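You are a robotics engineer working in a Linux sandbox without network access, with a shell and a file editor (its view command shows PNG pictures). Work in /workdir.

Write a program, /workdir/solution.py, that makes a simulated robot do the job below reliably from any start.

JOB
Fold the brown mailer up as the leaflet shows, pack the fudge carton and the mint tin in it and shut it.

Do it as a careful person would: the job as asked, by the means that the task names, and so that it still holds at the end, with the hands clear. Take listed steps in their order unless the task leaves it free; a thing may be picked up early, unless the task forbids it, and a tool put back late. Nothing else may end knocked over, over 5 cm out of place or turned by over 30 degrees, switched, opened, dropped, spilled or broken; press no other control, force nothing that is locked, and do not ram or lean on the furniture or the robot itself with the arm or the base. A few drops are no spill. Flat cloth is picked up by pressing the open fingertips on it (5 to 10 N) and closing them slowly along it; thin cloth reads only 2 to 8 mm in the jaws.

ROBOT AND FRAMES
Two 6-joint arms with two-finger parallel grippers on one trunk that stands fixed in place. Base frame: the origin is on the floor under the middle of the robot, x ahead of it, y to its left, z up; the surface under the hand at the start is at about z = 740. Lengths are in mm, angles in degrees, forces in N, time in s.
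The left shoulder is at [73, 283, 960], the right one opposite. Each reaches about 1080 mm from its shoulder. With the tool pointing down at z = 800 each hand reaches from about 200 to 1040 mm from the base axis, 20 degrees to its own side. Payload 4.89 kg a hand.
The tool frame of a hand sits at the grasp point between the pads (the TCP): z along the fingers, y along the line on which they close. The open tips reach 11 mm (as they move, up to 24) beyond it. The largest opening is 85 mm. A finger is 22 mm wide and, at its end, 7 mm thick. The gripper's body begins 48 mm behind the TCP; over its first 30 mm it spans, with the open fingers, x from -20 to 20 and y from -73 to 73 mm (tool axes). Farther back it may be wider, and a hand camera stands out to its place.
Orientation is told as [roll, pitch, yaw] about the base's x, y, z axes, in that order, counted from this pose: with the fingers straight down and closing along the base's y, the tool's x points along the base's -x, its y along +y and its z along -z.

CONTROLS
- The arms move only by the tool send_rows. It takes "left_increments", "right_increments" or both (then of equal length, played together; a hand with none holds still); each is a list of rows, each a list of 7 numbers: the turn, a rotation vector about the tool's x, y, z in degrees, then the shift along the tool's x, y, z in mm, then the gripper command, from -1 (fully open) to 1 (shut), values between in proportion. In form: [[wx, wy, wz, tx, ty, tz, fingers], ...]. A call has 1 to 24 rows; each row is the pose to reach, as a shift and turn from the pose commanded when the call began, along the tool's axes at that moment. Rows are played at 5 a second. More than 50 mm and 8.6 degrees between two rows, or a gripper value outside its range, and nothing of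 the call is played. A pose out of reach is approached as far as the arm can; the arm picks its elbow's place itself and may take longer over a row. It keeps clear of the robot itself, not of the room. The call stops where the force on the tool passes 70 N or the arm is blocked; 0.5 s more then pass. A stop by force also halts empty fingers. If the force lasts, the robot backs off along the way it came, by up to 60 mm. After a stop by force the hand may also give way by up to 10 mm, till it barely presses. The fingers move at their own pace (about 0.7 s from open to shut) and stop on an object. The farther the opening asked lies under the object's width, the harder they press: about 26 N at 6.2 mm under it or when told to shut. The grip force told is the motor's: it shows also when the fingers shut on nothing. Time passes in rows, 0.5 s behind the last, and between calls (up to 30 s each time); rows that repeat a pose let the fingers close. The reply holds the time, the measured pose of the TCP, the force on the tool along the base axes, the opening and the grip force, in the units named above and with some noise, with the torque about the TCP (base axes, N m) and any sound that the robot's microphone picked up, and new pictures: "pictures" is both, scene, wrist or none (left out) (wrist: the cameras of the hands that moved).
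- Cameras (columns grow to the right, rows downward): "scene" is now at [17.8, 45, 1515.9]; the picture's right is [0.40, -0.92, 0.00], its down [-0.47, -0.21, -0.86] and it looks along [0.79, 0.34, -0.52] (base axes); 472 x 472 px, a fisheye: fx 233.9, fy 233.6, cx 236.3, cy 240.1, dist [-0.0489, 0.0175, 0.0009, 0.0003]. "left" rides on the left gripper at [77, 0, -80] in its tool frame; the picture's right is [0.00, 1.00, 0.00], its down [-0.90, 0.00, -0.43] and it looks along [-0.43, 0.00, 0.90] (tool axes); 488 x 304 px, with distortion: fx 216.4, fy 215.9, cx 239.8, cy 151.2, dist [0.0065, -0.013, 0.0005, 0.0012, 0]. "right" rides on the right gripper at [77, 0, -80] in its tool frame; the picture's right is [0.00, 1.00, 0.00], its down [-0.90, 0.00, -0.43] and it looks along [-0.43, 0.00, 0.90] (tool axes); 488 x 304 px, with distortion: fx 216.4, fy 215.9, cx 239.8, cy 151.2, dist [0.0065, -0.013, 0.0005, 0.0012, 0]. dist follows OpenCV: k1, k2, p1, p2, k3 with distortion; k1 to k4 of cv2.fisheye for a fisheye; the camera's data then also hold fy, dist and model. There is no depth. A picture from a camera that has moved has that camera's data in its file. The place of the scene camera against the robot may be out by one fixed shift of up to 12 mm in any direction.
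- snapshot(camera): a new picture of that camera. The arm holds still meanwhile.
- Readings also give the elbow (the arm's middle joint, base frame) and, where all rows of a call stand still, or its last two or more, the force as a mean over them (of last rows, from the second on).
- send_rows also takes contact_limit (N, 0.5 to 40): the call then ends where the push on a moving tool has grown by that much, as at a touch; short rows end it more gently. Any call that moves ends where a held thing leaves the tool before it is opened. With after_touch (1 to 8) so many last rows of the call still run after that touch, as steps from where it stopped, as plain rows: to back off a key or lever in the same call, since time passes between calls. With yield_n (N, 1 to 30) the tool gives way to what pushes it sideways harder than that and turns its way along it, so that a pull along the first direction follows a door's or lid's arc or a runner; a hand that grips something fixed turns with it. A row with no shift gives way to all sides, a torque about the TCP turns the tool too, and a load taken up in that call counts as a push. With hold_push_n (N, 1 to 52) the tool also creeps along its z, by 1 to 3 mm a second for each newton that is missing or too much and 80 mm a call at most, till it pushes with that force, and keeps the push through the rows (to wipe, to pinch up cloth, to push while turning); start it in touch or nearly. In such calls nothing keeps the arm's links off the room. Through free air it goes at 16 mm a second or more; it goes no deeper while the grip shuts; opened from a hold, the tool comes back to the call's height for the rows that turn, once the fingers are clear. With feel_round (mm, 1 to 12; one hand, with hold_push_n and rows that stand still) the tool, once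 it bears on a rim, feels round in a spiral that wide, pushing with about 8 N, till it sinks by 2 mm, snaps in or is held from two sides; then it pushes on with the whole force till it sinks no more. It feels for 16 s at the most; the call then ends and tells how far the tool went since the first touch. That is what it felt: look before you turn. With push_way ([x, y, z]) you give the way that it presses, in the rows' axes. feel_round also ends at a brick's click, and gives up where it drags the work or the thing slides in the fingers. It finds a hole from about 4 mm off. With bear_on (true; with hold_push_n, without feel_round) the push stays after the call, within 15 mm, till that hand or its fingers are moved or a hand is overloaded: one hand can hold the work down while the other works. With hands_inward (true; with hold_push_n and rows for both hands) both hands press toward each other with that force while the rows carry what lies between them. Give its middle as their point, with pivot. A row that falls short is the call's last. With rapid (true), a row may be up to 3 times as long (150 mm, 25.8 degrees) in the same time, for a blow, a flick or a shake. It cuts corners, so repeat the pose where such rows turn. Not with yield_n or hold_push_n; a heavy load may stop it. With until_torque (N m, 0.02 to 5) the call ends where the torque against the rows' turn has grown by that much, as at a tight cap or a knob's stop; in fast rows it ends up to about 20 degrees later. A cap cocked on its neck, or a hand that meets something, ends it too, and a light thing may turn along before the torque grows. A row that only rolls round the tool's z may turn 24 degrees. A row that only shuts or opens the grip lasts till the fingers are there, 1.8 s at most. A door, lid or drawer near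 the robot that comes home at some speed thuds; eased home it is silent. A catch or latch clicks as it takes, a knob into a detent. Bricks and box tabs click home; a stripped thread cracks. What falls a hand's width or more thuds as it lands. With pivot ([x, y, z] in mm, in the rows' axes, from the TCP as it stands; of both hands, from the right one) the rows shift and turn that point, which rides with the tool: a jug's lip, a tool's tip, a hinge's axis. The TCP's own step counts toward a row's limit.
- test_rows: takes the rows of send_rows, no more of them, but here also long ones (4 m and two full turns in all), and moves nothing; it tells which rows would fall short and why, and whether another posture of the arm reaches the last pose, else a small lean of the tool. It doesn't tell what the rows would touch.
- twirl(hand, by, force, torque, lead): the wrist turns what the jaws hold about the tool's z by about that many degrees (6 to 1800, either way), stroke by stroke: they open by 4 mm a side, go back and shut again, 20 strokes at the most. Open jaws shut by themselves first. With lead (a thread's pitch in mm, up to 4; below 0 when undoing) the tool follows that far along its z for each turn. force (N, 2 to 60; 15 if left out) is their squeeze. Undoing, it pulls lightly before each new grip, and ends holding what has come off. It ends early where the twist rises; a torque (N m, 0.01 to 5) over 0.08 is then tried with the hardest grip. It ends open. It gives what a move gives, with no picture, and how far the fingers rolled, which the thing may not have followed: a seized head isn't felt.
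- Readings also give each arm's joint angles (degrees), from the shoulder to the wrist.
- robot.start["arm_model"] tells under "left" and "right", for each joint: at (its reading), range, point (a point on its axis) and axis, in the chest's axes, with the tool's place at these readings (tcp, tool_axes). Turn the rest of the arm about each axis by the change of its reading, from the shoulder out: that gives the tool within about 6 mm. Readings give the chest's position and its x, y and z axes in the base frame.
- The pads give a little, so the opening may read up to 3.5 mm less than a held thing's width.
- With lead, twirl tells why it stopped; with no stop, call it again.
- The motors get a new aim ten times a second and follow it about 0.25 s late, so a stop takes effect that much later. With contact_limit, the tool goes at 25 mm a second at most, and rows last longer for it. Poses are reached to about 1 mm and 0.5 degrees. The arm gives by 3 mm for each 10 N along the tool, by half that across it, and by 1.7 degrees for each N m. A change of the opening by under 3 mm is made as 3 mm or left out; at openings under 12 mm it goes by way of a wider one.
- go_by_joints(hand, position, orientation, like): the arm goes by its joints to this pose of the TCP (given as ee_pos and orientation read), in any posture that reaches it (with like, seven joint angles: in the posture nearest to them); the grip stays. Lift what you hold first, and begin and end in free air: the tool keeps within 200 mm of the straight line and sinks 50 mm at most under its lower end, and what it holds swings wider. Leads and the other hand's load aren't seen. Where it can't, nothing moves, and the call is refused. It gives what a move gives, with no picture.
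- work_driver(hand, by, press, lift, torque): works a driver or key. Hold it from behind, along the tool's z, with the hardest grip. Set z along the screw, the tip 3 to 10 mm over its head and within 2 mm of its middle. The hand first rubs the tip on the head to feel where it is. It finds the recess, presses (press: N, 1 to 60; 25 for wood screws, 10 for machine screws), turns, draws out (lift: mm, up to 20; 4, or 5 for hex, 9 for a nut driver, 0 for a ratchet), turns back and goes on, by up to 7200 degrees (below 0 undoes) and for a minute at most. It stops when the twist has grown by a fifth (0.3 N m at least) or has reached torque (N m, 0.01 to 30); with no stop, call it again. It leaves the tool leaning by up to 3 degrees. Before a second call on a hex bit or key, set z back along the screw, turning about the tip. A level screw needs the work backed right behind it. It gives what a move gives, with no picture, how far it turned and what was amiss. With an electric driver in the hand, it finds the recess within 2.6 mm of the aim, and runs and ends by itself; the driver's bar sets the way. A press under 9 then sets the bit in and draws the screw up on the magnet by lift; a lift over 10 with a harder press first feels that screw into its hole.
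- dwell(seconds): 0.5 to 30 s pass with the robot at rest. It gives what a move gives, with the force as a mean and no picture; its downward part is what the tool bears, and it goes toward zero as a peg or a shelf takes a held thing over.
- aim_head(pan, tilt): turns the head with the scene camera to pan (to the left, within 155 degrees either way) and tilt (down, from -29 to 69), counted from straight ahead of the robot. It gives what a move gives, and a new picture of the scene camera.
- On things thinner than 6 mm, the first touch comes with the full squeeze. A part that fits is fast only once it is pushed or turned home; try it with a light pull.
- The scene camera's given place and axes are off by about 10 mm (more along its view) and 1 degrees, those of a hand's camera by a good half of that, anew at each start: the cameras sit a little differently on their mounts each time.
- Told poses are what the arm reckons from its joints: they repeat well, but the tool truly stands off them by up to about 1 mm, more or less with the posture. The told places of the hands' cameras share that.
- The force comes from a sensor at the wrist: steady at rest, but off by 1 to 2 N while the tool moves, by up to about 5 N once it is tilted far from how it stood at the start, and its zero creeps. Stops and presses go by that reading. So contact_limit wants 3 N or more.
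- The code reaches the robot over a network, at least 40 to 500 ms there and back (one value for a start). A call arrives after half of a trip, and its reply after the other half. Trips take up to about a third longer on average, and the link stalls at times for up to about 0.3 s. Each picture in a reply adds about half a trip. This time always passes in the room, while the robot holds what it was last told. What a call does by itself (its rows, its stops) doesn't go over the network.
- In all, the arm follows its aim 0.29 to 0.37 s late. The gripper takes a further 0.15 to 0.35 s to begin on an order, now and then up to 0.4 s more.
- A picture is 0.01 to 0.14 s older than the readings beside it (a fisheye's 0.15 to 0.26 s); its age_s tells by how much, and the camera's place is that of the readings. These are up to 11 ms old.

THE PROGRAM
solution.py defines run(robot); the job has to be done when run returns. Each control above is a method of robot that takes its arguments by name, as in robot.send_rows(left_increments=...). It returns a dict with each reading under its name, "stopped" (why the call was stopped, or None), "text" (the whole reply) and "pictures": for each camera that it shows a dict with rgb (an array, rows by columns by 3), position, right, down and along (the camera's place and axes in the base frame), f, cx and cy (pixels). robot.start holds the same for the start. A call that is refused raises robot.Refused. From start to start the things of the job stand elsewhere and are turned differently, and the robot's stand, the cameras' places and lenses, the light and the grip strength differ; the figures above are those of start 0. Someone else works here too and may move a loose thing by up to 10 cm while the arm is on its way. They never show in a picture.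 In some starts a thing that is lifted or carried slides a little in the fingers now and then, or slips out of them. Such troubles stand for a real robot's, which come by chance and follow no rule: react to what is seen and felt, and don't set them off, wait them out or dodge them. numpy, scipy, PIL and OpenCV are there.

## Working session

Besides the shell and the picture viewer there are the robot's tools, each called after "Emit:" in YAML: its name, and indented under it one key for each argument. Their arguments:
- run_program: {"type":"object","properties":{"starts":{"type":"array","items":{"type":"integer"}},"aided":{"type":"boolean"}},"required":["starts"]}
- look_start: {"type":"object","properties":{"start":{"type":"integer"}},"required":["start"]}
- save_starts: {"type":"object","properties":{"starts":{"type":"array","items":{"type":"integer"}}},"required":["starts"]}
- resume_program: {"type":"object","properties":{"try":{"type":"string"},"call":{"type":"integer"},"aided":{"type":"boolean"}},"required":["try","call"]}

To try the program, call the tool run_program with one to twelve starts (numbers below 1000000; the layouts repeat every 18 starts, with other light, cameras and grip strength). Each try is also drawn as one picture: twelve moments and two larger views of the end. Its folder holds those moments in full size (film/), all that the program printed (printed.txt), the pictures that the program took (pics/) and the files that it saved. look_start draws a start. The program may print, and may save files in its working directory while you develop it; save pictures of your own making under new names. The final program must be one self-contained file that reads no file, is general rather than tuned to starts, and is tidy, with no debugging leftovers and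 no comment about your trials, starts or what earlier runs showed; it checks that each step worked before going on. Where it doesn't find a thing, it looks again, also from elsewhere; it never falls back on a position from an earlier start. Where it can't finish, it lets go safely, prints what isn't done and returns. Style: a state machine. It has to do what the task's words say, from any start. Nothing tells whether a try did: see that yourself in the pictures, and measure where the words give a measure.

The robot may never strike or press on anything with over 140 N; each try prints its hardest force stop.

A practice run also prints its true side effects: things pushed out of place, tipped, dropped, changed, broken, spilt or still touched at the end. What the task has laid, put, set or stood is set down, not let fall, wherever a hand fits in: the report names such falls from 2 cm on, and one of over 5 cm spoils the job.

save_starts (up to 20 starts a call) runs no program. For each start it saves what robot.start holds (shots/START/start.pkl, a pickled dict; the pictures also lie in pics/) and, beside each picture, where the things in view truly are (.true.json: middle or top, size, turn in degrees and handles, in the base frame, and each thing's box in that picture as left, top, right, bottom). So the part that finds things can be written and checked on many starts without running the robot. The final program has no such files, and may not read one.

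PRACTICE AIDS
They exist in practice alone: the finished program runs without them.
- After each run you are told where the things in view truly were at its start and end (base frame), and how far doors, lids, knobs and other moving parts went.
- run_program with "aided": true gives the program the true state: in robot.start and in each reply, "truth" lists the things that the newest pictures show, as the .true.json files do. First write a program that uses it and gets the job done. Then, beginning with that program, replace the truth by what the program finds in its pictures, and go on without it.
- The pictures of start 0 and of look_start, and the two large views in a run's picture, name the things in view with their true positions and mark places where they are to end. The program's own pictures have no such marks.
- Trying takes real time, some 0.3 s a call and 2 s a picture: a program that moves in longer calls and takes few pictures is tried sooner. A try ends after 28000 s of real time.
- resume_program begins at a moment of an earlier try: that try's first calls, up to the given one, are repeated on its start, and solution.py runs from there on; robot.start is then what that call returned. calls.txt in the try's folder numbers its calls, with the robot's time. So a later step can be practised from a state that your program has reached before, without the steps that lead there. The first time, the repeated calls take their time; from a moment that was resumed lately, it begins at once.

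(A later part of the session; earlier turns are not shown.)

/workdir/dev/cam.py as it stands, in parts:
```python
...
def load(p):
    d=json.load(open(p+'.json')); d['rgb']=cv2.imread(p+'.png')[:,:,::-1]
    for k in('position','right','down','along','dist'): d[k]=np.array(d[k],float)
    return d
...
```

```bash
cd /workdir/dev; for f in e8.py e9.py e10.py e11.py e12.py e13.py e14.py e17.py e18.py; do echo "#### $f"; cat $f; done; echo; cat kin.py off.py cam.py mk pr
```

```text
#### e8.py
def run(robot):
    b=Bot(robot); b.frame(660,-120,180); retrue(b); F,K='left','right'
    if FAKE(b): b.do(F,([30,-73,110],ori(0),1)); b.do(K,([30,500,200],ori(0),1))
    R=ori(-90,8,-90); H=V(25,-54,1.4)
    b.do(F,[([25,-100,110],R,1),on_panel(H,-Y,60,48,R)])
    hold(b,K,25,44,ori(90,33,90))
    P=lambda a:on_panel(H,-Y,a,48,R)
    for over,wait,n in((142,0,3),(155,0,1),(165,0,1),(165,20,1),(172,0,1),(179,0,1),(179,0,3)):
        for i in range(n):
            b.do(F,[P(a) for a in(80,100,120,135,(135+over)/2,over)]+[(None,),(None,)],v=14,log='over %d'%over if i==n-1 else None)
            if wait: robot.dwell(seconds=wait)
            if i==n-1: b.truth()
            b.do(F,[P(a) for a in(135,120,100,80,66)],v=14)
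        b.truth('rest')
#### e9.py
def run(robot):
    b=Bot(robot); b.frame(685,101,167.6); retrue(b); F='left'; H=V(30,-54,1.4)
    P=lambda a,dz=-1:pinch_pose(H,-90,a,29,dz=dz)
    back=60
    for over,wait,n in((120,0,1),(120,0,1),(120,0,1),(120,0,3),(120,10,1),(120,30,1),(135,0,1),(135,0,1),(135,0,3),(135,15,1)):
        for i in range(n):
            b.do(F,[P(a) for a in(90,105,over)]+[(None,)])
            if wait: robot.dwell(seconds=wait)
            if i==n-1: t=b.truth('',T=robot.snapshot(camera='left')['truth']) if 0 else robot.snapshot(camera='scene')['truth']; m=[x['now'] for x in t if x['name'].endswith('front wall')]
            else: b.do(F,[P(a) for a in(105,90,back+5)])
        b.do(F,[P(a) for a in(105,90,back+8)]+[(None,None,G(45)),(None,),(None,),(None,)])
        r=[x['now'] for x in robot.snapshot(camera='scene')['truth'] if x['name'].endswith('front wall')]
        print(over,wait,n,m,r); back=r[0]
        b.do(F,[(None,None,1),(None,),(None,)])
#### e10.py
def run(robot):
    b=Bot(robot); b.frame(685,101,167.6); F,K='left','right'
    if FAKE(b): b.do(F,fw_pose(45)+(1,))
    else: retrue(b)
    b.do(K,([30,520,250],ori(0)))
    b.frame(660,60,180); b.do(F,[fw_pose(45),(None,)],v=25); retrue(b)
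    walls(b,F,K)
#### e11.py
def run(robot):
    b=Bot(robot); b.frame(620,-60,-90); F,K='left','right'
    if FAKE(b): b.do(F,fw_pose(84)+(1,)); b.do(K,([480,0,280],ori(-90),1))
    else: retrue(b)
    b.ang=dict(FW=78,BW=81,L=-20)
    b.do(F,[fw_pose(a,dz=-1.5) for a in(100,120)]+[(None,)]); dwell(b,5); b.truth()
    b.do(F,[fw_pose(a,dz=-1) for a in(100,80,70)]+[(None,)]);
    b.do(F,[opened(fw_pose(70),50),(None,),(None,),opened(fw_pose(70,r=120),50)]); retrue(b)
    p,R=fix_pose(70); b.do(F,[(p-R[:,2]*90,ori(-90)),(p-R[:,2]*90,R),opened((p,R),60),(p,R,1),(None,),(None,),fix_pose(85),(None,)],v=20,log='fixed'); b.truth()
    b.ang['FW']=85
    b.do(K,[([220,0,200],ori(-90,20,0),1)])
    b.ang['RFE']=None; ear(b,K,-1,85,give=0); b.ang['RFE']=88
    b.ang['RBE']=None; ear(b,K,1,78); b.ang['RBE']=None
    restore(b,K,72); b.ang['RBE']=88
    b.do(F,fix_pose())
    side_up(b,F,K)
#### e12.py
def run(robot):
    b=Bot(robot); b.frame(617,-58,-90); F,K='left','right'
    if FAKE(b): b.do(F,fix_pose()+(1,)); b.do(K,([200,8,110],ori(180,35,0),1))
    else: retrue(b)
    b.ang=dict(FW=88,BW=81,L=-20,RFE=93,RBE=93)
    b.do(K,[([230,0,150],),([230,0,150],ori(-90,40,0),-1)])
    roll(b,K)
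#### e13.py
def run(robot):
    b=Bot(robot); b.frame(617,-58,-90); F,K='left','right'
    if FAKE(b): b.do(F,fix_pose()+(1,)); b.do(K,([84.8,0,19],ori(-90),G(9)))
    else: retrue(b)
    b.ang=dict(FW=88,BW=81,L=-20,RFE=90,RBE=90,ROW=90,RWT=58,RIW=122)
    b.zero(K)
    b.do(K,[([84.8,0,19],None,G(13)),(None,),(None,),(None,)],log='eased'); b.truth()
    R=ori(-90,40,-90)
    b.do(K,[([84.8,15,26],ori(-90,20,-90)),([84.8,34,27],R),(None,)],v=4,w=4,log='tilted',pic='wrist'); b.truth()
    b.zero(K)
    for z in(21,18,15,12,9,6,3):
        b.do(K,[([84.8,34,z],),(None,),(None,)],v=2,log='z%d'%z); b.truth()
        if b.F(K)[2]>38: break
    dwell(b,3); b.truth()
    b.do(K,[(None,None,G(6)),(None,),(None,),(None,)],log='squeeze',pic='wrist'); b.truth()
    dwell(b,3); b.truth()
    b.do(K,[(None,None,G(25)),(None,),(None,),(None,),(b.tip(K,True)+V(0,-40,80),)],log='off',pic='wrist'); b.truth()
#### e14.py
def run(robot):
    b=Bot(robot); b.frame(617,-59,-90); F,K='right','left'
    if FAKE(b): b.do(K,fix_pose()+(1,)); b.do(F,([84.8,-6,83],ori(-90,40,-90),G(25)))
    b.ang=dict(FW=88,BW=88,L=-20,RFE=90,RBE=90,ROW=90,RWT=85,RIW=95)
    b.do(F,([130,-40,170],ori(-45,20,0)))
    b.mirror(-1); b.ang=dict(FW=88,BW=88,L=-20,LFE=90,LBE=90,LOW=90,LWT=85,LIW=95)
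    hand_over(b,F,K)
    b.do(K,[([220,0,200],ori(-90,20,0),1),(None,)]); b.sync(K)
    b.ang['RFE']=None; ear(b,K,-1,87,give=0); b.ang['RFE']=88
    b.ang['RBE']=None; ear(b,K,1,87,give=0); b.ang['RBE']=88
    side_up(b,F,K)
    b.do(K,[([230,0,150],),([230,0,150],ori(-90,40,0),-1)])
    roll(b,K); seat(b,K)
#### e17.py
def run(robot):
    b=Bot(robot); b.frame(617,-59,-90); L,K='left','right'
    if FAKE(b): b.mirror(-1); b.do(K,fix_pose()+(1,)); b.do(L,([84.8,-6,91],ori(-90,40,-90),G(25))); b.mirror(1)
    b.ang=dict(FW=88,BW=89,L=-19,RFE=90,RBE=90,ROW=90,RWT=85,RIW=95,LFE=90,LBE=90,LOW=90,LWT=85,LIW=95)
    b.do(L,([-200,-20,170],ori(-90))); let_go(b,K,130); retrue(b)
    b.mirror(-1); take_wall(b,K); b.ang['RLW']=None; wing(b,L,70); let_go(b,K); b.do(K,([-200,-20,190],ori(-90)))
    b.mirror(1); retrue(b); b.ang['LLW']=95; take_wall(b,L,-22,22); wing(b,K,70); b.ang.update(RLW=95,TF=None)
    if not FAKE(b) and b.T['right lid wing']['now']<86: return
    flap(b,K,L,70)
    b.ang.update(L=54,LLW=95,RLW=95,TF=None)
    retrue(b); phi=112 if FAKE(b) else b.T['lid']['now']+b.T.get('back wall',{'now':90})['now']
    if FAKE(b) or min(b.T[n+' lid wing']['now'] for n in HANDS)>86: tuck(b,phi,54)
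#### e18.py
def run(robot):
    b=Bot(robot); b.frame(624,-57,-91); L,K='left','right'
    if FAKE(b): b.do(L,([-220,-20,170],ori(-135))); b.do(K,([120,-90,230],ori(-90,20,-90)))
    b.ang=dict(FW=88,BW=89,L=54,RFE=90,RBE=90,ROW=90,RWT=85,RIW=95,LFE=90,LBE=90,LOW=90,LWT=85,LIW=95,LLW=93,RLW=93,TF=None)
    retrue(b); tuck(b,117,50)

import numpy as np,pickle
from scipy.spatial.transform import Rotation as Rot
from scipy.spatial import cKDTree
S0=pickle.load(open('/workdir/shots/0/start.pkl','rb')); AM=S0['arm_model']; CH=np.array([0,0,960.])
J=[0,1,3,4,5,6]
def fk(h,q):
    m=AM[h]; R=np.eye(3); t=np.zeros(3); P=[];A=[]
    for j in range(7):
        p=np.array(m['point'][j]); a=np.array(m['axis'][j]); P.append(R@p+t+CH);A.append(R@a)
        if j==2: continue
        Q=Rot.from_rotvec(a/np.linalg.norm(a)*(q[j]-m['at'][j]),degrees=True).as_matrix()
        t=R@(p-Q@p)+t; R=R@Q
    return R@np.array(m['tcp'])+t+CH,R@np.array(m['tool_axes']).T,np.array(P),np.array(A)
def ik(h,q,p,R):
    q=np.array(q,float)
    for _ in range(30):
        t,Q,P,A=fk(h,q); e=np.r_[p-t,300*Rot.from_matrix(R@Q.T).as_rotvec()]
        if np.abs(e).max()<.2: break
        Jm=np.array([np.r_[np.cross(A[j],t-P[j]),300*A[j]] for j in J]).T
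        d=np.degrees(np.linalg.solve(Jm.T@Jm+20*np.eye(6),Jm.T@e)); q[J]+=d*min(1,15/np.abs(d).max())
    return q,np.abs(e).max()
def boxpts(x,y,d,st=5):
    g=[np.linspace(a,b,max(2,int(abs(b-a)/st)+1)) for a,b in(x,y,d)]
    G=np.stack(np.meshgrid(*g,indexing='ij'),-1); m=np.ones(G.shape[:3],bool); m[1:-1,1:-1,1:-1]=0
    return G[m]
def tipz(gap): return np.sqrt(57.15**2-(gap/2-4.9)**2)-43.0+9.8
_c={}
def handpts(gap):
    """points in the tool frame (origin TCP), and labels"""
    k=round(gap)
    if k in _c: return _c[k]
    w=k/2; tz=tipz(k); L=[]
    def add(n,P,z0): P=P.copy(); P[:,2]=z0-P[:,2]; L.append((n,P))
    for s in(1,-1):
        P=boxpts((-11,11),(s*w,s*(w+6.6)),(0,37),3); c=(np.abs(P[:,0])>10)&(P[:,2]<1); P[c,0]*=.88;P[c,2]=1.3; add('pad',P,tz)
        add('back',boxpts((-7.5,7.5),(s*(w+6.6),s*(w+13.3)),(7,42),4),tz)
        f=k/85; a=np.array([w+26,tz-51]); b=np.array([55+7*f,23.7-88-24*f]); c=np.array([w+7.7,tz-44.5]); d=np.array([12.7,23.7-101.5])
        for p,q,hx,r,n in((a,b,13.5,6,'link'),(c,d,18,6,'knuckle'),(a,c,13.5,6,'link')):
            P=np.array([[x,s*(u[0]+r*np.cos(t)),u[1]+r*np.sin(t)] for u in np.linspace(p,q,10) for x in(-hx,0,hx) for t in np.arange(6)*np.pi/3]); L.append((n,P))
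    add('palm',boxpts((-15,15),(-22,22),(88,125),7),23.7); add('palm',boxpts((-19,19),(-44,44),(105,125),8),23.7)
    add('body',np.array([[39*np.cos(t),39*np.sin(t),d] for t in np.arange(24)*np.pi/12 for d in range(122,311,10)],float),23.7)
    add('cam',boxpts((62,97),(-16,16),(102,140),8),23.7); add('cam',boxpts((39,62),(-6,6),(125,150),8),23.7); add('box',boxpts((-58,-37),(-20,20),(108,150),8),23.7)
    _c[k]=(np.vstack([p for n,p in L]),np.concatenate([[n]*len(p) for n,p in L])); return _c[k]
def armspheres(h,q):
    t,R,P,A=fk(h,q); S=[]
    def seg(a,b,r):
        for u in np.linspace(a,b,max(2,int(np.linalg.norm(b-a)/20))): S.append(np.r_[u,r])
    seg(P[6]-R[:,2]*100,P[5],42); seg(P[5]-A[5]*np.sign((P[6]-P[5])@A[5])*20,P[4],44); d=(P[4]-P[5])/np.linalg.norm(P[4]-P[5])
    seg(P[4],P[4]+d*20,44); seg(P[4],P[3],45); seg(P[3],P[3]-d*130,62); seg(P[3]-d*131,P[1],60)
    return np.array(S)
class Fake:
    """kinematic stand-in for the robot: reports clearances and joint limits"""
    class Refused(Exception): pass
    edge=440
    def __init__(s,start,obst=None):
        s.start=start; s.q={h:np.array(start[h+'_joint angles'],float) for h in('left','right')}; s.obst=obst
        R0=np.diag([-1.,1,-1]); s.R0=R0
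        s.P={h:(np.array(start[h+'_ee_pos'],float),Rot.from_euler('xyz',start[h+'_orientation'],degrees=True).as_matrix()@R0) for h in s.q}
        s.gap={h:start[h+'_finger_gap'] for h in s.q}; s.n=0; s.trace=[]; s.t=0; s.say=True; s.worst=(1e9,)
    def reply(s):
        r={'stopped':None,'text':'','pictures':{},'truth':[],'time':s.t}
        for h in s.q:
            r[h+'_ee_pos']=s.P[h][0].tolist(); r[h+'_orientation']=Rot.from_matrix(s.P[h][1]@s.R0.T).as_euler('xyz',degrees=True).tolist()
            r[h+'_contact_force']=[0,0,0]; r[h+'_finger_gap']=s.gap[h]; r[h+'_joint angles']=s.q[h].tolist(); r[h+'_grasp_force']=0
        return r
    def snapshot(s,**k): return s.reply()
    aim_head=dwell=snapshot
    def pts(s,h): P,l=handpts(s.gap[h]); return P@s.P[h][1].T+s.P[h][0],l
    def check(s):
        (a,la),(b,lb)=s.pts('left'),s.pts('right'); A,B=armspheres('left',s.q['left']),armspheres('right',s.q['right'])
        d,i=cKDTree(a).query(b); k=d.argmin(); c=[(d[k],f'{la[i[k]]}-{lb[k]}')]
        c.append(((cKDTree(a).query(B[:,:3])[0]-B[:,3]).min(),'Lhand-Rarm')); c.append(((cKDTree(b).query(A[:,:3])[0]-A[:,3]).min(),'Rhand-Larm'))
        c.append(((np.linalg.norm(A[:,None,:3]-B[None,:,:3],axis=2)-A[:,None,3]-B[None,:,3]).min(),'arm-arm'))
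        for n,p,l,S in(('L',a,la,A),('R',b,lb,B)):
            m=(l!='pad')&(l!='back'); k=p[m,2].argmin(); c.append((p[m,2][k]-740+10,f'{n}{l[m][k]}-table+10')); c.append(((np.hypot(np.maximum(S[:,2]-740,0),np.maximum(s.edge-S[:,0],0))-S[:,3]).min(),n+'arm-table'))
            if s.obst: c+= [(d,n+t) for d,t in s.obst(p,l,S)]
        return min(c)
    def send_rows(s,left_increments=None,right_increments=None,contact_limit=None,**k):
        W={h:np.array(x) for h,x in(('left',left_increments),('right',right_increments)) if x is not None}
        s.n+=1; P0=dict(s.P); worst=(1e9,''); msg=set(); N=len(next(iter(W.values()))); assert N<=24; s.t+=N*.2+.9
        for i in range(N):
            for h,x in W.items():
                p,R=P0[h][0]+P0[h][1]@x[i,3:6],P0[h][1]@Rot.from_rotvec(x[i,:3],degrees=True).as_matrix()
                assert np.linalg.norm(p-s.P[h][0])<=50 and np.degrees(Rot.from_matrix(R@s.P[h][1].T).magnitude())<=8.6,'row too long'
                s.P[h]=(p,R); s.gap[h]=85*(1-x[i,6])/2; s.q[h],e=ik(h,s.q[h],p,R)
                if e>1: msg.add(h+' unreachable')
                for j in J:
                    lo,hi=AM[h]['range'][j]
                    if not lo+4<s.q[h][j]<hi-4: msg.add(f'{h} j{j} limit')
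                if not 14<abs(s.q[h][5])<166: msg.add(h+' near singular')
            worst=min(worst,s.check()); s.trace.append((s.n,dict(s.P),dict(s.gap),{h:s.q[h].copy() for h in s.q}))
            if contact_limit and min(s.pts(h)[0][:,2].min() for h in W)<743.5: break
        s.worst=min(s.worst,worst+(s.n,))
        if s.say and(worst[0]<15 or msg): print(f'   CHECK call {s.n}: {worst[0]:.0f} {worst[1]}',*msg)
        return s.reply()
import sys,pickle,kin,numpy as np,cv2
from scipy.spatial import cKDTree
s=int(sys.argv[1]) if len(sys.argv)>1 else 0
G={}; exec(open('/workdir/solution.py').read(),G)
PT={}
for n,(_,_,_,P) in G['PANELS'].items():
    P=np.array(P,np.float32); g=np.stack(np.meshgrid(*[np.linspace(P[:,i].min(),P[:,i].max(),int(np.ptp(P[:,i])/4)+2) for i in(0,1)]),-1).reshape(-1,2)
    PT[n]=np.c_[g,np.zeros(len(g))][[cv2.pointPolygonTest(P,(float(x),float(y)),True)>-.1 for x,y in g]]
bots=[]; init=G['Bot'].__init__
def ini(b,r): init(b,r); bots.append(b)
G['Bot'].__init__=ini
def obst(p,l,S):
    b=bots[0]; T=G['placed'](b.ang); T={n:T[n] for n in T if abs(T[n][0][2,2]-1)>.01 or T[n][1][2]>3}
    if not T: return []
    Q=np.vstack([PT[n]@R.T+t for n,(R,t) in T.items()])@b.B.T+b.o; N=np.concatenate([[n]*len(PT[n]) for n in T])
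    m=(l!='pad')&(l!='back'); d,i=cKDTree(Q).query(p[m]); k=d.argmin()
    return [(d[k]+6,f'{l[m][k]}-{N[i[k]]}+6')]
f=kin.Fake(pickle.load(open(f'/workdir/shots/{s}/start.pkl','rb')),obst); G['run'](f); print('worst',f.worst,'t',round(f.t),{h:q.round() for h,q in f.q.items()})
if len(sys.argv)>2:
    for n,P,g,q in f.trace:
        if int(sys.argv[2])<=n<=int(sys.argv[3]): print(n,*[f"{h[0]} {P[h][0].round()} {q[h].round()}" for h in P])
import json,numpy as np,cv2
def load(p):
    d=json.load(open(p+'.json')); d['rgb']=cv2.imread(p+'.png')[:,:,::-1]
    for k in('position','right','down','along','dist'): d[k]=np.array(d[k],float)
    return d
def project(c,P):
    P=np.asarray(P,float); d=P-c['position']
    x,y,z=d@c['right'],d@c['down'],d@c['along']
    k=c['dist']
    if c['model']=='fisheye':
        r=np.hypot(x,y)+1e-9; t=np.arctan2(r,z); td=t*(1+k[0]*t**2+k[1]*t**4+k[2]*t**6+k[3]*t**8)
        u,v=x/r*td,y/r*td
    else:
        z=np.maximum(z,1e-3); a,b=np.clip(x/z,-2,2),np.clip(y/z,-2,2); r2=a*a+b*b; f=1+k[0]*r2+k[1]*r2**2
        u=a*f+2*k[2]*a*b+k[3]*(r2+2*a*a); v=b*f+k[2]*(r2+2*b*b)+2*k[3]*a*b
    return np.stack([u*c['f']+c['cx'],v*c['fy']+c['cy']],-1)
def ray(c,uv):
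    uv=np.asarray(uv,float).reshape(-1,1,2); K=np.array([[c['f'],0,c['cx']],[0,c['fy'],c['cy']],[0,0,1]])
    n=(cv2.fisheye.undistortPoints(uv,K,c['dist']) if c['model']=='fisheye' else cv2.undistortPoints(uv,K,c['dist'])).reshape(-1,2)
    d=n[:,:1]*c['right']+n[:,1:]*c['down']+c['along']; return d/np.linalg.norm(d,axis=1,keepdims=True)
def onz(c,uv,z):
    d=ray(c,uv); return c['position']+d*((z-c['position'][2])/d[:,2:])
def tri(cs,uvs):
    A=np.zeros((3,3));b=np.zeros(3)
    for c,uv in zip(cs,uvs):
        d=ray(c,uv)[0];M=np.eye(3)-np.outer(d,d);A+=M;b+=M@c['position']
    return np.linalg.solve(A,b)
def rect(c,o,ex,ey,w,h,s):
    X,Y=np.meshgrid(np.arange(int(w*s))/s,np.arange(int(h*s))/s)
    uv=project(c,np.array(o)+X[...,None]*np.array(ex)+Y[...,None]*np.array(ey)).astype(np.float32)
    return cv2.remap(np.ascontiguousarray(c['rgb']),uv[...,0],uv[...,1],cv2.INTER_CUBIC)
#!/bin/bash
cd /workdir/dev; cat "$@" > ../solution.py; python3 -m py_compile ../solution.py
#!/bin/bash
cut -c1-170 /workdir/runs/$1*/printed.txt | sed 's/[LR][BF]E=[89][0-9] *//g; s/[LR][IO]W=\(8\|9\|10\)[0-9] *//g; s/[LR]WT=[789][0-9] *//g; s/[BF]W=\(89\|90\|91\) *//g; s/array//; s/TRUTH//' | sed -n "${2:-1},${3:-200}p"
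```

```bash
cd /workdir; ls shots shots/0 shots/0/pics; cat shots/0/pics/*scene*.true.json | head -c 5000; echo; cat shots/0/pics/000_scene.json; ls runs | tail -40
```

```text
shots:
0
1
10
11
12
13
14
15
16
17
2
3
4
5
6
7
8
9

shots/0:
pics
start.pkl

shots/0/pics:
000_left.json
000_left.png
000_left.true.json
000_right.json
000_right.png
000_right.true.json
000_scene.json
000_scene.png
000_scene.true.json
{"time_s": 0.0, "things": [{"name": "brown mailer", "centre": [685.0, 101.0, 741.0], "size": [176.0, 108.0, 3.0], "yaw": 168.0, "tilt": 0, "foot_top_z": [740.0, 743.0], "box": [266, 301, 307, 337]}, {"name": "fudge carton", "centre": [743.0, 352.0, 749.0], "size": [95.0, 40.0, 18.0], "yaw": 175.0, "tilt": 0, "foot_top_z": [740.0, 758.0], "box": [232, 285, 248, 302]}, {"name": "brown mailer inside", "top": [684.0, 97.0, 743.0], "size": [132.0, 81.0], "yaw": 168.0}, {"name": "mint tin", "centre": [812.0, -246.0, 749.0], "size": [76.0, 49.0, 18.0], "yaw": 172.0, "tilt": 0, "foot_top_z": [740.0, 758.0], "box": [355, 306, 367, 324]}, {"name": "brown mailer tuck flap", "centre": [632.0, -137.0, 741.0], "handles": [[628.0, -155.0, 741.0]], "moves": "turns", "axis": [-0.98, 0.22, 0.0], "pivot": [638.0, -112.0, 741.0], "now": -0.0, "shut_open": [90.0, 0.0], "box": [325, 325, 347, 355]}, {"name": "brown mailer left lid wing", "centre": [745.0, -83.0, 741.0], "handles": [[763.0, -98.0, 741.0]], "moves": "turns", "axis": [-0.22, -0.98, 0.0], "pivot": [725.0, -76.0, 741.0], "now": 0.0, "shut_open": [90.0, 0.0], "box": [316, 313, 337, 327]}, {"name": "brown mailer lid", "centre": [649.0, -61.0, 741.0], "moves": "turns", "axis": [-0.98, 0.22, 0.0], "pivot": [660.0, -10.0, 741.0], "now": -0.0, "shut_open": [90.0, 0.0], "box": [301, 315, 338, 354]}, {"name": "brown mailer right front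 ear", "centre": [596.0, 204.0, 741.0], "handles": [[578.0, 205.0, 741.0]], "moves": "turns", "axis": [0.22, 0.98, 0.0], "pivot": [620.0, 201.0, 741.0], "now": -0.0, "shut_open": [90.0, 0.0], "box": [253, 319, 267, 332]}, {"name": "brown mailer front wall", "centre": [703.0, 182.0, 741.0], "moves": "turns", "axis": [0.98, -0.22, 0.0], "pivot": [696.0, 153.0, 741.0], "now": 0.0, "shut_open": [90.0, 0.0], "box": [255, 297, 285, 325]}, {"name": "brown mailer left back ear", "centre": [773.0, -3.0, 741.0], "handles": [[792.0, -3.0, 741.0]], "moves": "turns", "axis": [-0.22, -0.98, 0.0], "pivot": [750.0, 0.0, 741.0], "now": 0.0, "shut_open": [90.0, 0.0], "box": [306, 305, 320, 316]}, {"name": "brown mailer right lid wing", "centre": [553.0, -40.0, 741.0], "handles": [[531.0, -46.0, 741.0]], "moves": "turns", "axis": [0.22, 0.98, 0.0], "pivot": [574.0, -43.0, 741.0], "now": 0.0, "shut_open": [90.0, 0.0], "box": [301, 339, 325, 359]}, {"name": "brown mailer back wall", "centre": [667.0, 19.0, 741.0], "moves": "turns", "axis": [-0.98, 0.22, 0.0], "pivot": [673.0, 48.0, 741.0], "now": -0.0, "shut_open": [90.0, 0.0], "box": [289, 311, 318, 344]}, {"name": "brown mailer right outer wall", "centre": [570.0, 126.0, 741.0], "moves": "turns", "axis": [0.22, 0.98, 0.0], "pivot": [599.0, 120.0, 741.0], "now": -0.0, "shut_open": [90.0, 0.0], "box": [258, 325, 290, 348]}, {"name": "brown mailer left front ear", "centre": [809.0, 158.0, 741.0], "handles": [[826.0, 150.0, 741.0]], "moves": "turns", "axis": [-0.22, -0.98, 0.0], "pivot": [786.0, 165.0, 741.0], "now": -0.0, "shut_open": [90.0, 0.0], "box": [275, 292, 289, 302]}, {"name": "brown mailer right wall top", "centre": [538.0, 133.0, 741.0], "moves": "turns", "axis": [0.22, 0.98, 0.0], "pivot": [541.0, 132.0, 741.0], "now": -0.0, "shut_open":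 [90.0, 0.0]}, {"name": "brown mailer right inner wall", "centre": [506.0, 140.0, 741.0], "handles": [[485.0, 145.0, 741.0]], "moves": "turns", "axis": [0.22, 0.98, 0.0], "pivot": [534.0, 134.0, 741.0], "now": -0.0, "shut_open": [90.0, 0.0], "box": [252, 336, 282, 359]}]}
{"position": [17.8, 45.0, 1515.9], "right": [0.3972, -0.9178, 0.0], "down": [-0.4748, -0.2055, -0.8558], "along": [0.7854, 0.3399, -0.5174], "f": 233.9, "cx": 236.3, "cy": 240.1, "fy": 233.6, "dist": [-0.0489, 0.0175, 0.0009, 0.0003], "model": "fisheye", "age_s": 0.181}002_start0
003_start0
004_start7
005_start7
006_start7
007_start7
008_start7
009_start7
010_start7
011_start9
012_start0
013_start0
014_start0
015_start0
016_start0
017_start0
018_start0
019_start0
020_start0
021_start0
022_start0
023_start0
024_start0
025_start0
026_start0
027_start0
028_start0
029_start0
030_start0
031_start0
032_start0
033_start0
034_start0
035_start0
036_start0
```

View /workdir/start0/pics/000_scene.png

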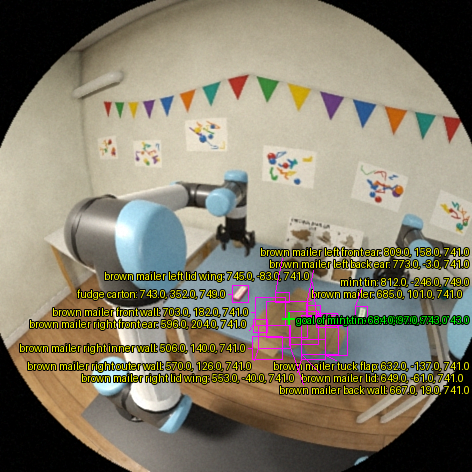

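```bash
cd /workdir/dev; cat > lay.py <<'E'
import json,glob,pickle,numpy as np
def layout(s):
    D={}
    for f in glob.glob(f'/workdir/shots/{s}/pics/*.true.json'):
        for t in json.load(open(f))['things']: D[t['name']]=t
    return D
if __name__=='__main__':
    for s in range(18):
        D=layout(s); S=pickle.load(open(f'/workdir/shots/{s}/start.pkl','rb'))
        m=D['brown mailer']; o=[]
        for n in('fudge carton','mint tin'):
            t=D.get(n); o.append((t['centre'][:2],t['yaw'],t['size']) if t else None)
        print(s,m['centre'],m['yaw'],m['size'],*o,np.round(S['left_ee_pos']),np.round(S['right_ee_pos']),np.round(S['chest position']) if 'chest position' in S else '')
    print(S.keys()); print(S['text'][:3000])
E
python3 lay.py
```

```text
0 [685.0, 101.0, 741.0] 168.0 [176.0, 108.0, 3.0] ([743.0, 352.0], 175.0, [95.0, 40.0, 18.0]) ([812.0, -246.0], 172.0, [76.0, 49.0, 18.0]) [ 661.  343. 1049.] [ 708. -254. 1007.] [  0.   0. 960.]
1 [737.0, 100.0, 741.0] 29.0 [176.0, 108.0, 3.0] ([878.0, 389.0], 101.0, [95.0, 40.0, 18.0]) ([937.0, -173.0], -156.0, [76.0, 49.0, 18.0]) [ 583.  297. 1078.] [ 672. -160. 1004.] [ -0.   0. 960.]
2 [709.0, -18.0, 741.0] 43.0 [176.0, 108.0, 3.0] ([732.0, 358.0], 117.0, [95.0, 40.0, 18.0]) ([936.0, -340.0], 154.0, [76.0, 49.0, 18.0]) [592. 275. 976.] [ 382. -619. 1029.] [  0.  -0. 960.]
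3 [766.0, 2.0, 741.0] 157.0 [176.0, 108.0, 3.0] ([734.0, 288.0], 120.0, [95.0, 40.0, 18.0]) ([759.0, -382.0], 108.0, [76.0, 49.0, 18.0]) [ 524.  200. 1038.] [ 610. -280. 1063.] [  0.  -0. 960.]
4 [806.0, 20.0, 741.0] 52.0 [176.0, 108.0, 3.0] ([762.0, 347.0], -157.0, [95.0, 40.0, 18.0]) ([759.0, -233.0], 148.0, [76.0, 49.0, 18.0]) [ 511.  232. 1078.] [ 671. -263. 1043.] [  0.  -0. 960.]
5 [763.0, 45.0, 741.0] -23.0 [176.0, 108.0, 3.0] ([707.0, 426.0], 66.0, [95.0, 40.0, 18.0]) ([909.0, -217.0], -103.0, [76.0, 49.0, 18.0]) [ 539.  350. 1066.] [ 400. -587. 1022.] [ -0.  -0. 960.]
6 [716.0, 71.0, 741.0] 32.0 [176.0, 108.0, 3.0] ([909.0, 358.0], 30.0, [95.0, 40.0, 18.0]) ([778.0, -299.0], -63.0, [76.0, 49.0, 18.0]) [ 609.  359. 1023.] [ 612. -197. 1067.] [  0.   0. 960.]
7 [623.0, -34.0, 741.0] -99.0 [176.0, 108.0, 3.0] ([812.0, 267.0], -116.0, [95.0, 40.0, 18.0]) ([747.0, -263.0], 22.0, [76.0, 49.0, 18.0]) [ 524.  201. 1020.] [ 715. -340. 1020.] [  0.   0. 960.]
8 [590.0, 9.0, 741.0] -101.0 [176.0, 108.0, 3.0] ([641.0, 257.0], -39.0, [95.0, 40.0, 18.0]) ([562.0, -346.0], -134.0, [76.0, 49.0, 18.0]) [ 536.  164. 1065.] [ 611. -327.  982.] [ -0.  -0. 960.]
9 [673.0, -46.0, 741.0] 109.0 [176.0, 108.0, 3.0] ([621.0, 363.0], 117.0, [95.0, 40.0, 18.0]) ([639.0, -426.0], -175.0, [76.0, 49.0, 18.0]) [ 528.  188. 1044.] [ 509. -234. 1000.] [  0.  -0. 960.]
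10 [600.0, -55.0, 741.0] -126.0 [176.0, 108.0, 3.0] ([848.0, 172.0], -10.0, [95.0, 40.0, 18.0]) ([743.0, -298.0], 178.0, [76.0, 49.0, 18.0]) [ 671.  236. 1050.] [ 500. -329. 1037.] [ -0.  -0. 960.]
11 [760.0, -45.0, 741.0] 19.0 [176.0, 108.0, 3.0] ([846.0, 247.0], -148.0, [95.0, 40.0, 18.0]) ([699.0, -325.0], 166.0, [76.0, 49.0, 18.0]) [ 628.  276. 1068.] [ 523. -200. 1049.] [ -0.   0. 960.]
12 [624.0, -95.0, 741.0] -152.0 [176.0, 108.0, 3.0] ([691.0, 251.0], -163.0, [95.0, 40.0, 18.0]) ([786.0, -386.0], -117.0, [76.0, 49.0, 18.0]) [ 540.  149. 1014.] [ 544. -248. 1000.] [  0.   0. 960.]
13 [600.0, 56.0, 741.0] -139.0 [176.0, 108.0, 3.0] ([770.0, 398.0], -145.0, [95.0, 40.0, 18.0]) ([665.0, -248.0], -146.0, [76.0, 49.0, 18.0]) [ 647.  325. 1008.] [ 640. -148.  974.] [ -0.   0. 960.]
14 [713.0, 16.0, 741.0] -56.0 [176.0, 108.0, 3.0] ([850.0, 259.0], 60.0, [95.0, 40.0, 18.0]) ([770.0, -246.0], -94.0, [76.0, 49.0, 18.0]) [ 657.  225. 1037.] [ 594. -220. 1014.] [ -0.   0. 960.]
15 [879.0, 77.0, 741.0] 45.0 [176.0, 108.0, 3.0] ([953.0, 312.0], 136.0, [95.0, 40.0, 18.0]) ([807.0, -152.0], -21.0, [76.0, 49.0, 18.0]) [ 552.  327. 1018.] [ 532. -174. 1067.] [  0.   0. 960.]
16 [734.0, 10.0, 741.0] -54.0 [176.0, 108.0, 3.0] ([1009.0, 293.0], 40.0, [95.0, 40.0, 18.0]) ([951.0, -318.0], -25.0, [76.0, 49.0, 18.0]) [ 686.  268. 1033.] [ 611. -199. 1048.] [  0.   0. 960.]
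17 [686.0, 136.0, 741.0] 124.0 [176.0, 108.0, 3.0] ([690.0, 504.0], 47.0, [95.0, 40.0, 18.0]) ([832.0, -175.0], 118.0, [76.0, 49.0, 18.0]) [ 562.  413. 1035.] [ 601. -111. 1032.] [ -0.  -0. 960.]
dict_keys(['stopped', 'text', 'time', 'left_ee_pos', 'left_orientation', 'left_contact_force', 'left_moment', 'left_finger_gap', 'left_grasp_force', 'left_joint angles', 'left_elbow', 'right_ee_pos', 'right_orientation', 'right_contact_force', 'right_moment', 'right_finger_gap', 'right_grasp_force', 'right_joint angles', 'right_elbow', 'chest position', 'chest axes', 'head pan, tilt', 'pictures', 'arm_model'])
time: 0.0
left_ee_pos: [561.5, 413.3, 1035.3]
left_orientation: [-0.1, 0.1, 0.0]
left_contact_force: [0.0, 0.0, 0.0]
left_moment: [0.0, 0.0, 0.0]
left_finger_gap: 85.3
left_grasp_force: 0.1
left_joint angles: [-14.8, 0.9, 0.0, 105.0, 105.8, 89.9, -14.7]
left_elbow: [67.9, 415.0, 1384.9]
right_ee_pos: [601.3, -111.1, 1032.0]
right_orientation: [0.0, 0.1, 0.0]
right_contact_force: [0.0, 0.0, 0.0]
right_moment: [0.0, 0.0, 0.0]
right_finger_gap: 85.3
right_grasp_force: 0.0
right_joint angles: [17.3, 17.5, 0.0, 85.9, 103.3, 90.0, 17.3]
right_elbow: [180.0, -374.9, 1364.8]
chest position: [-0.0, -0.0, 960.0]
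chest axes: [[1.0, -0.0002, 0.0], [0.0002, 1.0, 0.0], [0.0, 0.0, 1.0]]
head pan, tilt: [10.7, 45.7]
```

```bash
cd /workdir; ls runs/003_start0 runs/003_start0/pics runs/002_start0/pics runs/004_start7/pics | head -100; cat dev/e1.py dev/e2.py | head -80
```

```text
runs/002_start0/pics:
000_left.json
000_left.png
000_right.json
000_right.png
000_scene.json
000_scene.png
001_right.json
001_right.png
002_right.json
002_right.png
003_right.json
003_right.png
007_left.json
007_left.png
007_scene.json
007_scene.png
008_left.json
008_left.png
009_left.json
009_left.png

runs/003_start0:
calls.txt
film
film.png
pics
printed.txt
solution.py

runs/003_start0/pics:
000_left.json
000_left.png
000_right.json
000_right.png
000_scene.json
000_scene.png
002_left.json
002_left.png
003_left.json
003_left.png
005_left.json
005_left.png
006_left.json
006_left.png
007_left.json
007_left.png
008_left.json
008_left.png
014_right.json
014_right.png
015_right.json
015_right.png
017_right.json
017_right.png
018_right.json
018_right.png
019_right.json
019_right.png
020_right.json
020_right.png

runs/004_start7/pics:
000_left.json
000_left.png
000_right.json
000_right.png
000_scene.json
000_scene.png
001_scene.json
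001_scene.png
003_left.json
003_left.png
003_right.json
003_right.png
003_scene.json
003_scene.png
013_scene.json
013_scene.png
014_scene.json
014_scene.png
def run(robot):
    b=Bot(robot)
    if FAKE(b): b.frame(685,101,167.6)
    else: b.true_frame(robot.start['truth'])
    robot.aim_head(pan=3,tilt=50)
    front_wall(b,'left','right',(660,-120,180)); retrue(b)
    back_wall(b,'right','left',(610,-80))
def run(robot):
    b=Bot(robot); b.frame(660,-120,180); retrue(b)
    back_wall(b,'right','left',(610,-80))
```

```bash
cd /workdir/dev; echo 027; cut -c1-210 ../runs/027*/printed.txt | sed 's/array//; s/TRUTH//' | tail -18; echo 028; cut -c1-210 ../runs/028*/printed.txt | sed 's/array//; s/TRUTH//' | tail -26; echo 029;  cut -c1-250 ../runs/029*/printed.txt | sed 's/array//; s/TRUTH//; s/R[BF]E=[0-9]* *//g; s/R[IO]W=[0-9]* *//g; s/RWT=[0-9]* *//' | tail -52
```

```text
027
   ( stopped in row 6 (right hand): the held thing left the tool; the commanded pose is now the measured one )
[12] (27, 3, 39) R tip[70.1  0.  29. ] cmd[70.1  0.  29. ] F[ 1.7 -0.6  1.1] gap 38.2 stopped in row 6 (right hand): the held thing left the tool; the comma 
    (([-1.,  0.,  2.]), 0.0, 0) BW=78 FW=88 LBE=-3 LFE=0 LIW=-0 LOW=1 LWT=1 L=-19 RBE=92 RFE=93 RIW=90 ROW=89 RWT=50
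[14] (22, 0, 30) R tip[74.6 -0.3 22. ] cmd[74.6 -0.  22. ] F[ 1.3 -0.6  1.1] gap 29.9  
    (([-1.,  0.,  2.]), 0.0, 0) BW=78 FW=88 LBE=-3 LFE=0 LIW=-0 LOW=1 L=-19 RBE=90 RFE=93 RIW=99 ROW=89 RWT=53 TF=-0
[16] (20, 0, 20) R tip[79.1 -0.2 20.8] cmd[79.6 -0.  20. ] F[-0.5 -0.9  0.9] gap 21.2  
    (([0., 0., 2.]), 0.0, 0) BW=78 FW=88 LBE=-3 LFE=0 LIW=-0 LOW=1 L=-19 RBE=89 RFE=91 RIW=109 ROW=89 RWT=54 TF=-0
   ( stopped in row 3 (right hand): the held thing left the tool; the commanded pose is now the measured one )
[18] (19, 0, 13) R tip[82.7 -0.4 19.4] cmd[82.7 -0.4 19.4] F[ 1.3  0.2 -0.2] gap 15.8 stopped in row 3 (right hand): the held thing left the tool; the comma 
    (([ 1., -0.,  2.]), 0.0, 0) BW=79 FW=88 LBE=-3 LFE=0 LIW=-0 LOW=1 L=-19 RBE=89 RFE=90 RIW=115 ROW=90 RWT=56 TF=-0
[20] squeeze R tip[85.2 -0.  19.2] cmd[84.8 -0.  19. ] F[ 1.8  0.4 -1.4] gap 9.4  
    (([0., 0., 2.]), 0.0, 0) BW=80 FW=88 LBE=-3 LFE=0 LIW=-0 LOW=1 L=-19 RBE=90 RFE=90 RIW=122 ROW=90 RWT=58 TF=-0
[22] down R tip[85.   0.3 19. ] cmd[84.8 -0.  11. ] F[ 2.5 -5.  16.3] gap 9.4  
    (([0., 0., 2.]), 0.0, 0) BW=80 FW=88 LBE=-3 LFE=0 LIW=-0 LOW=1 L=-19 RBE=90 RFE=90 RIW=120 ROW=90 RWT=59 TF=-0
[24] dwelt L tip[-45.  -54.6  32.1] cmd[-44.5 -54.7  31.9] F[-1.7  0.7 -0.2] gap 2.9 R tip[85.   0.3 19. ] cmd[84.8 -0.  11. ] F[ 2.5 -5.  16.3] gap 9.4  
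    (([0., 1., 2.]), 0.0, 0) BW=80 FW=88 LBE=-3 LFE=0 LIW=-0 LOW=1 L=-19 RBE=90 RFE=90 RIW=119 ROW=90 RWT=60 TF=-0
[26] off R tip[85.  -0.3 91.2] cmd[84.8 -0.  91. ] F[ 1.4  0.7 -1.6] gap 25.2  
    (([ 1., -0.,  2.]), 0.0, 1) BW=80 FW=88 LBE=-3 LFE=0 LIW=-0 LOW=1 LWT=1 L=-19 RBE=88 RFE=90 RIW=70 RLW=0 ROW=52 RWT=26
028
   frame (([0., 0., 2.]), 0.0, 0) BW=80 FW=88 LBE=-3 LFE=0 LIW=-0 LOW=1 L=-19 RBE=90 RFE=90 RIW=122 RLW=0 ROW=90 RWT=58
[2] eased R tip[83.9 -0.3 19.3] cmd[84.8 -0.  19. ] F[-1.5 -0.9  0.5] gap 13.7  
    (([ 1., -0.,  2.]), 0.0, 0) BW=80 FW=88 LBE=-3 LFE=0 LIW=-0 LOW=1 L=-19 RBE=90 RFE=90 RIW=119 RLW=0 ROW=90 RWT=54
[4] tilted R tip[84.3 33.8 26.9] cmd[84.8 34.  27. ] F[-2.3 -1.4  1. ] gap 13.7  
    (([1., 1., 2.]), 0.0, 0) BW=80 FW=88 LBE=-3 LFE=0 LIW=-0 LOW=1 L=-19 RBE=90 RFE=90 RIW=121 RLW=0 ROW=90 RWT=53
[6] z21 R tip[83.9 33.9 21.3] cmd[84.8 34.  21. ] F[0.3 1.2 1.2] gap 13.7  
    (([ 1., -0.,  2.]), 0.0, 0) BW=80 FW=88 LBE=-3 LFE=0 LIW=-0 LOW=1 L=-19 RBE=90 RFE=90 RIW=120 RLW=0 ROW=90 RWT=54
[8] z18 R tip[84.  33.7 18.4] cmd[84.8 34.  18. ] F[0.7 1.4 0.1] gap 13.7  
    (([ 1., -0.,  2.]), 0.0, 0) BW=80 FW=88 LBE=-3 LFE=0 LIW=-0 LOW=1 L=-19 RBE=90 RFE=90 RIW=120 RLW=0 ROW=90 RWT=54
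[10] z15 R tip[83.7 33.8 17. ] cmd[84.8 34.  15. ] F[ 2.  -1.3  6.2] gap 13.7  
    (([ 1., -0.,  2.]), 0.0, 0) BW=80 FW=88 LBE=-3 LFE=0 LIW=-0 LOW=1 L=-19 RBE=90 RFE=90 RIW=119 RLW=0 ROW=90 RWT=55
[12] z12 R tip[83.9 33.5 16.2] cmd[84.8 34.  12. ] F[ 2.1 -2.  11.1] gap 13.7  
    (([ 1., -0.,  2.]), 0.0, 0) BW=81 FW=88 LBE=-3 LFE=0 LIW=-0 LOW=1 L=-19 RBE=90 RFE=90 RIW=115 RLW=0 ROW=90 RWT=60
[14] z9 R tip[84.  33.6 15.8] cmd[84.8 34.   9. ] F[ 2.1 -2.1 15.1] gap 14.0  
    (([ 1., -0.,  2.]), 0.0, 0) BW=81 FW=88 LBE=-3 LFE=0 LIW=-0 LOW=1 L=-19 RBE=90 RFE=90 RIW=110 RLW=0 ROW=90 RWT=65
[16] z6 R tip[83.5 33.5 14.9] cmd[84.8 34.   6. ] F[ 2.3 -2.4 22.2] gap 14.0  
    (([ 1., -0.,  2.]), 0.0, 0) BW=82 FW=88 LBE=-3 LFE=0 LIW=-0 LOW=1 L=-19 RBE=90 RFE=90 RIW=106 RLW=0 ROW=90 RWT=69
[18] z3 R tip[83.5 33.5 14.6] cmd[84.8 34.   3. ] F[ 0.6 -2.  27.5] gap 14.0  
    (([ 1., -0.,  2.]), 0.0, 0) BW=82 FW=88 LBE=-3 LFE=0 LIW=-0 LOW=1 L=-19 RBE=89 RFE=90 RIW=104 RLW=0 ROW=90 RWT=70
    (([ 1., -0.,  2.]), 0.0, 0) BW=82 FW=88 LBE=-3 LFE=0 LIW=-0 LOW=1 L=-19 RBE=89 RFE=90 RIW=104 RLW=0 ROW=90 RWT=71
[22] squeeze R tip[83.9 33.5 14.3] cmd[84.8 34.   3. ] F[ 1.6 -0.2 30.2] gap 13.0  
    (([0., 0., 2.]), 0.0, 0) BW=82 FW=88 LBE=-3 LFE=0 LIW=-0 LOW=1 L=-19 RBE=90 RFE=90 RLW=0 ROW=90 TF=-0
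    (([0., 0., 2.]), 0.0, 0) BW=82 FW=88 LBE=-3 LFE=0 LIW=-0 LOW=1 L=-19 RBE=90 RFE=90 RLW=0 ROW=90 TF=-0
[26] off R tip[84.3 -5.6 82.2] cmd[84.8 -6.  83. ] F[ 1.5  1.4 -1.4] gap 24.8  ['heard: click, click']
    (([ 1., -0.,  2.]), 0.0, 0) BW=88 FW=89 LBE=-3 LFE=0 LOW=1 LWT=1 L=-19 RBE=90 RFE=90 RIW=99 RLW=0 ROW=90 RWT=80
029
[3] taken R tip[-36.1 -55.3  29.5] cmd[-36.  -55.5  29.4] F[ 0.1  1.1 -0.4] gap 3.2  
   handed over (([1., 0., 3.]), 0.0, 2) BW=88 FW=89 L=-19 
[8] ear L tip[ 55.2 -29.7  13.6] cmd[ 54.6 -28.8  13.5] F[ 0.2 -0.5  1.5] gap 0.0  
    (([1., 0., 3.]), 0.0, 2) BW=88 FW=89 LFE=158 L=-19 
   rest (([1., 0., 3.]), 0.0, 2) BW=88 FW=89 LFE=93 L=-19 
[14] ear L tip[54.7 28.8 12.3] cmd[54.2 30.5 12.4] F[ 0.1 -2.4  0.5] gap 0.0  
    (([0., 0., 3.]), 0.0, 2) BW=89 FW=89 LBE=157 LFE=93 L=-19 
   rest (([1., 0., 3.]), 0.0, 2) BW=89 FW=89 LBE=92 LFE=93 L=-19 
[20] under L tip[206.3   7.6   7.9] cmd[206.   8.   8.] F[-0.7 -1.7  0.9] gap 0.0  
    (([ 0.,  0., 10.]), 0.0, 5) BW=89 FW=89 LBE=92 LFE=93 L=-19 
[22] lifted L tip[200.1   7.2  23.5] cmd[200.   8.  24.] F[-0.1 -1.3  0.2] gap 0.0 R tip[-35.8 -54.6  29.8] cmd[-36.  -55.   29.4] F[-0.9  0.2 -0.2] gap 2.9  
    (([1., 0., 3.]), 0.0, 1) BW=89 FW=89 LBE=92 LFE=93 LIW=6 LOW=13 L=-19 
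[24] (22, 45, 45) L tip[171.1   7.3  56.4] cmd[171.    8.   56.8] F[ 0.6 -1.8 -0.2] gap 0.0  
    (([-0.,  1.,  3.]), 0.0, 1) BW=89 FW=89 LBE=92 LFE=93 LIW=7 LOW=34 L=-19 
[26] (50, 64, 42) L tip[117.4   7.4  85.9] cmd[117.2   8.   86.4] F[ 0.4 -1.6 -0.2] gap 0.0  
    (([-0.,  1.,  3.]), 0.0, 1) BW=89 FW=89 LBE=92 LFE=93 LIW=5 LOW=74 L=-19 
[28] (82, 72, 12) L tip[63.3  7.3 84.2] cmd[63.3  8.  83.9] F[ 1.7 -0.2  1.1] gap 0.0  
    (([0., 0., 2.]), 0.0, 0) BW=89 FW=88 LBE=92 LFE=93 LIW=12 LOW=90 L=-19 
[30] (84, 112, 5) L tip[40.   7.  55.1] cmd[40.4  8.  54.7] F[-0.6 -0.4  1.9] gap 0.0  
    (([0., 0., 2.]), 0.0, 0) BW=89 FW=88 LBE=92 LFE=93 LIW=10 LOW=87 L=-19 
   rest (([1., 0., 2.]), 0.0, 0) BW=89 FW=88 LFE=90 LOW=48 L=-19 
[37] upright L tip[67.4  1.  89.9] cmd[66.5  0.  90. ] F[ 1.4  0.8 -1. ] gap 85.3  
    (([0., 0., 2.]), 0.0, 0) BW=89 FW=88 LBE=90 LFE=90 LOW=89 LWT=55 L=-19 
[39] (55, 40, 50) L tip[70.8  0.6 70.7] cmd[70.4  0.  71.1] F[ 1.   0.9 -0.8] gap 49.3  
    (([0., 0., 3.]), 0.0, 1) BW=89 FW=89 LBE=90 LFE=90 LOW=90 LWT=58 L=-19 
[41] (53, 10, 49) L tip[65.9  1.  57.7] cmd[65.5  0.  57.3] F[ 0.5  1.3 -0.2] gap 49.3  
    (([1., 0., 2.]), 0.0, 0) BW=89 FW=88 LBE=90 LFE=90 LIW=5 LOW=90 LWT=86 L=-19 
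[43] (34, 0, 39) L tip[70.6  1.  35.5] cmd[70.1  0.  34. ] F[1.1 3.  2.4] gap 38.9  
    (([0., 0., 2.]), 0.0, 0) BW=89 FW=88 LBE=90 LFE=90 LIW=29 LOW=90 LWT=100 L=-19 
[45] (22, 0, 10) L tip[81.5  1.3 26.9] cmd[84.6  0.  22. ] F[-6.5  0.6  9.6] gap 20.5  
    (([1., 0., 2.]), 0.0, 0) BW=89 FW=88 LBE=89 LFE=89 LIW=65 LOW=89 LWT=96 L=-19 
[47] tilted L tip[80.9 31.5 30.1] cmd[84.8 34.  25. ] F[-7.5 -9.   9.1] gap 13.3  
[48] z10 L tip[82.7 33.1 15.7] cmd[84.8 34.  10. ] F[5.4 4.4 3.3] gap 11.5  
    (([-1.,  6.,  2.]), -2.0, 0) BW=89 FW=87 LBE=90 LFE=90 LOW=90 L=-19 
[50] z1 L tip[82.4 32.7 14.8] cmd[84.8 34.   1. ] F[ 7.6  4.1 20.7] gap 11.5  
    (([-1.,  6.,  2.]), -2.0, 0) BW=89 FW=87 LBE=90 LFE=90 LOW=90 L=-19 
[52] gap 4 L tip[83.1 32.4 13.7] cmd[84.8 34.   1. ] F[ 7.9  5.4 20.7] gap 10.4  
    (([-1.,  6.,  3.]), -2.0, 1) BW=89 FW=87 LBE=90 LFE=90 LOW=90 L=-19 
[54] gap 14 L tip[82.6 29.5 14.1] cmd[84.8 34.   1. ] F[ 8.2  9.2 -8.5] gap 14.0  
    (([-0.,  1.,  2.]), -1.0, 0) BW=89 FW=88 LBE=90 LFE=90 LOW=90 L=-19 
[56] gap 4 L tip[84.3 29.4 14. ] cmd[84.8 34.   1. ] F[11.2 10.4 -9.7] gap 9.7  
    (([-1.,  1.,  2.]), -1.0, 0) BW=89 FW=88 LBE=90 LFE=90 LOW=90 L=-19 
[58] gap 14 L tip[83.  29.3 14.2] cmd[84.8 34.   1. ] F[  8.6  10.2 -10.3] gap 13.7  
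    (([-0.,  1.,  2.]), -1.0, 0) BW=89 FW=88 LBE=90 LFE=90 LOW=90 L=-19 
[60] gap 4 L tip[83.5 29.2 14.2] cmd[84.8 34.   1. ] F[12.  11.  -9.2] gap 9.7  
    (([-1.,  1.,  3.]), -1.0, 1) BW=89 FW=89 LBE=90 LFE=90 LOW=90 L=-19 
[62] gap 20 L tip[83.5 30.8 12.6] cmd[84.8 34.   1. ] F[ 8.1  0.  15.9] gap 19.4  
    (([-1.,  2.,  3.]), -1.0, 1) BW=89 FW=88 LBE=90 LFE=90 LOW=90 L=-19 
[64] off L tip[85.4 -5.6 90.6] cmd[84.8 -6.  91. ] F[  8.3  10.6 -10.6] gap 24.5  
    (([0., 0., 3.]), 0.0, 1) BW=89 FW=89 LBE=90 LFE=90 LIW=88 LOW=90 LWT=92 L=-19 
```

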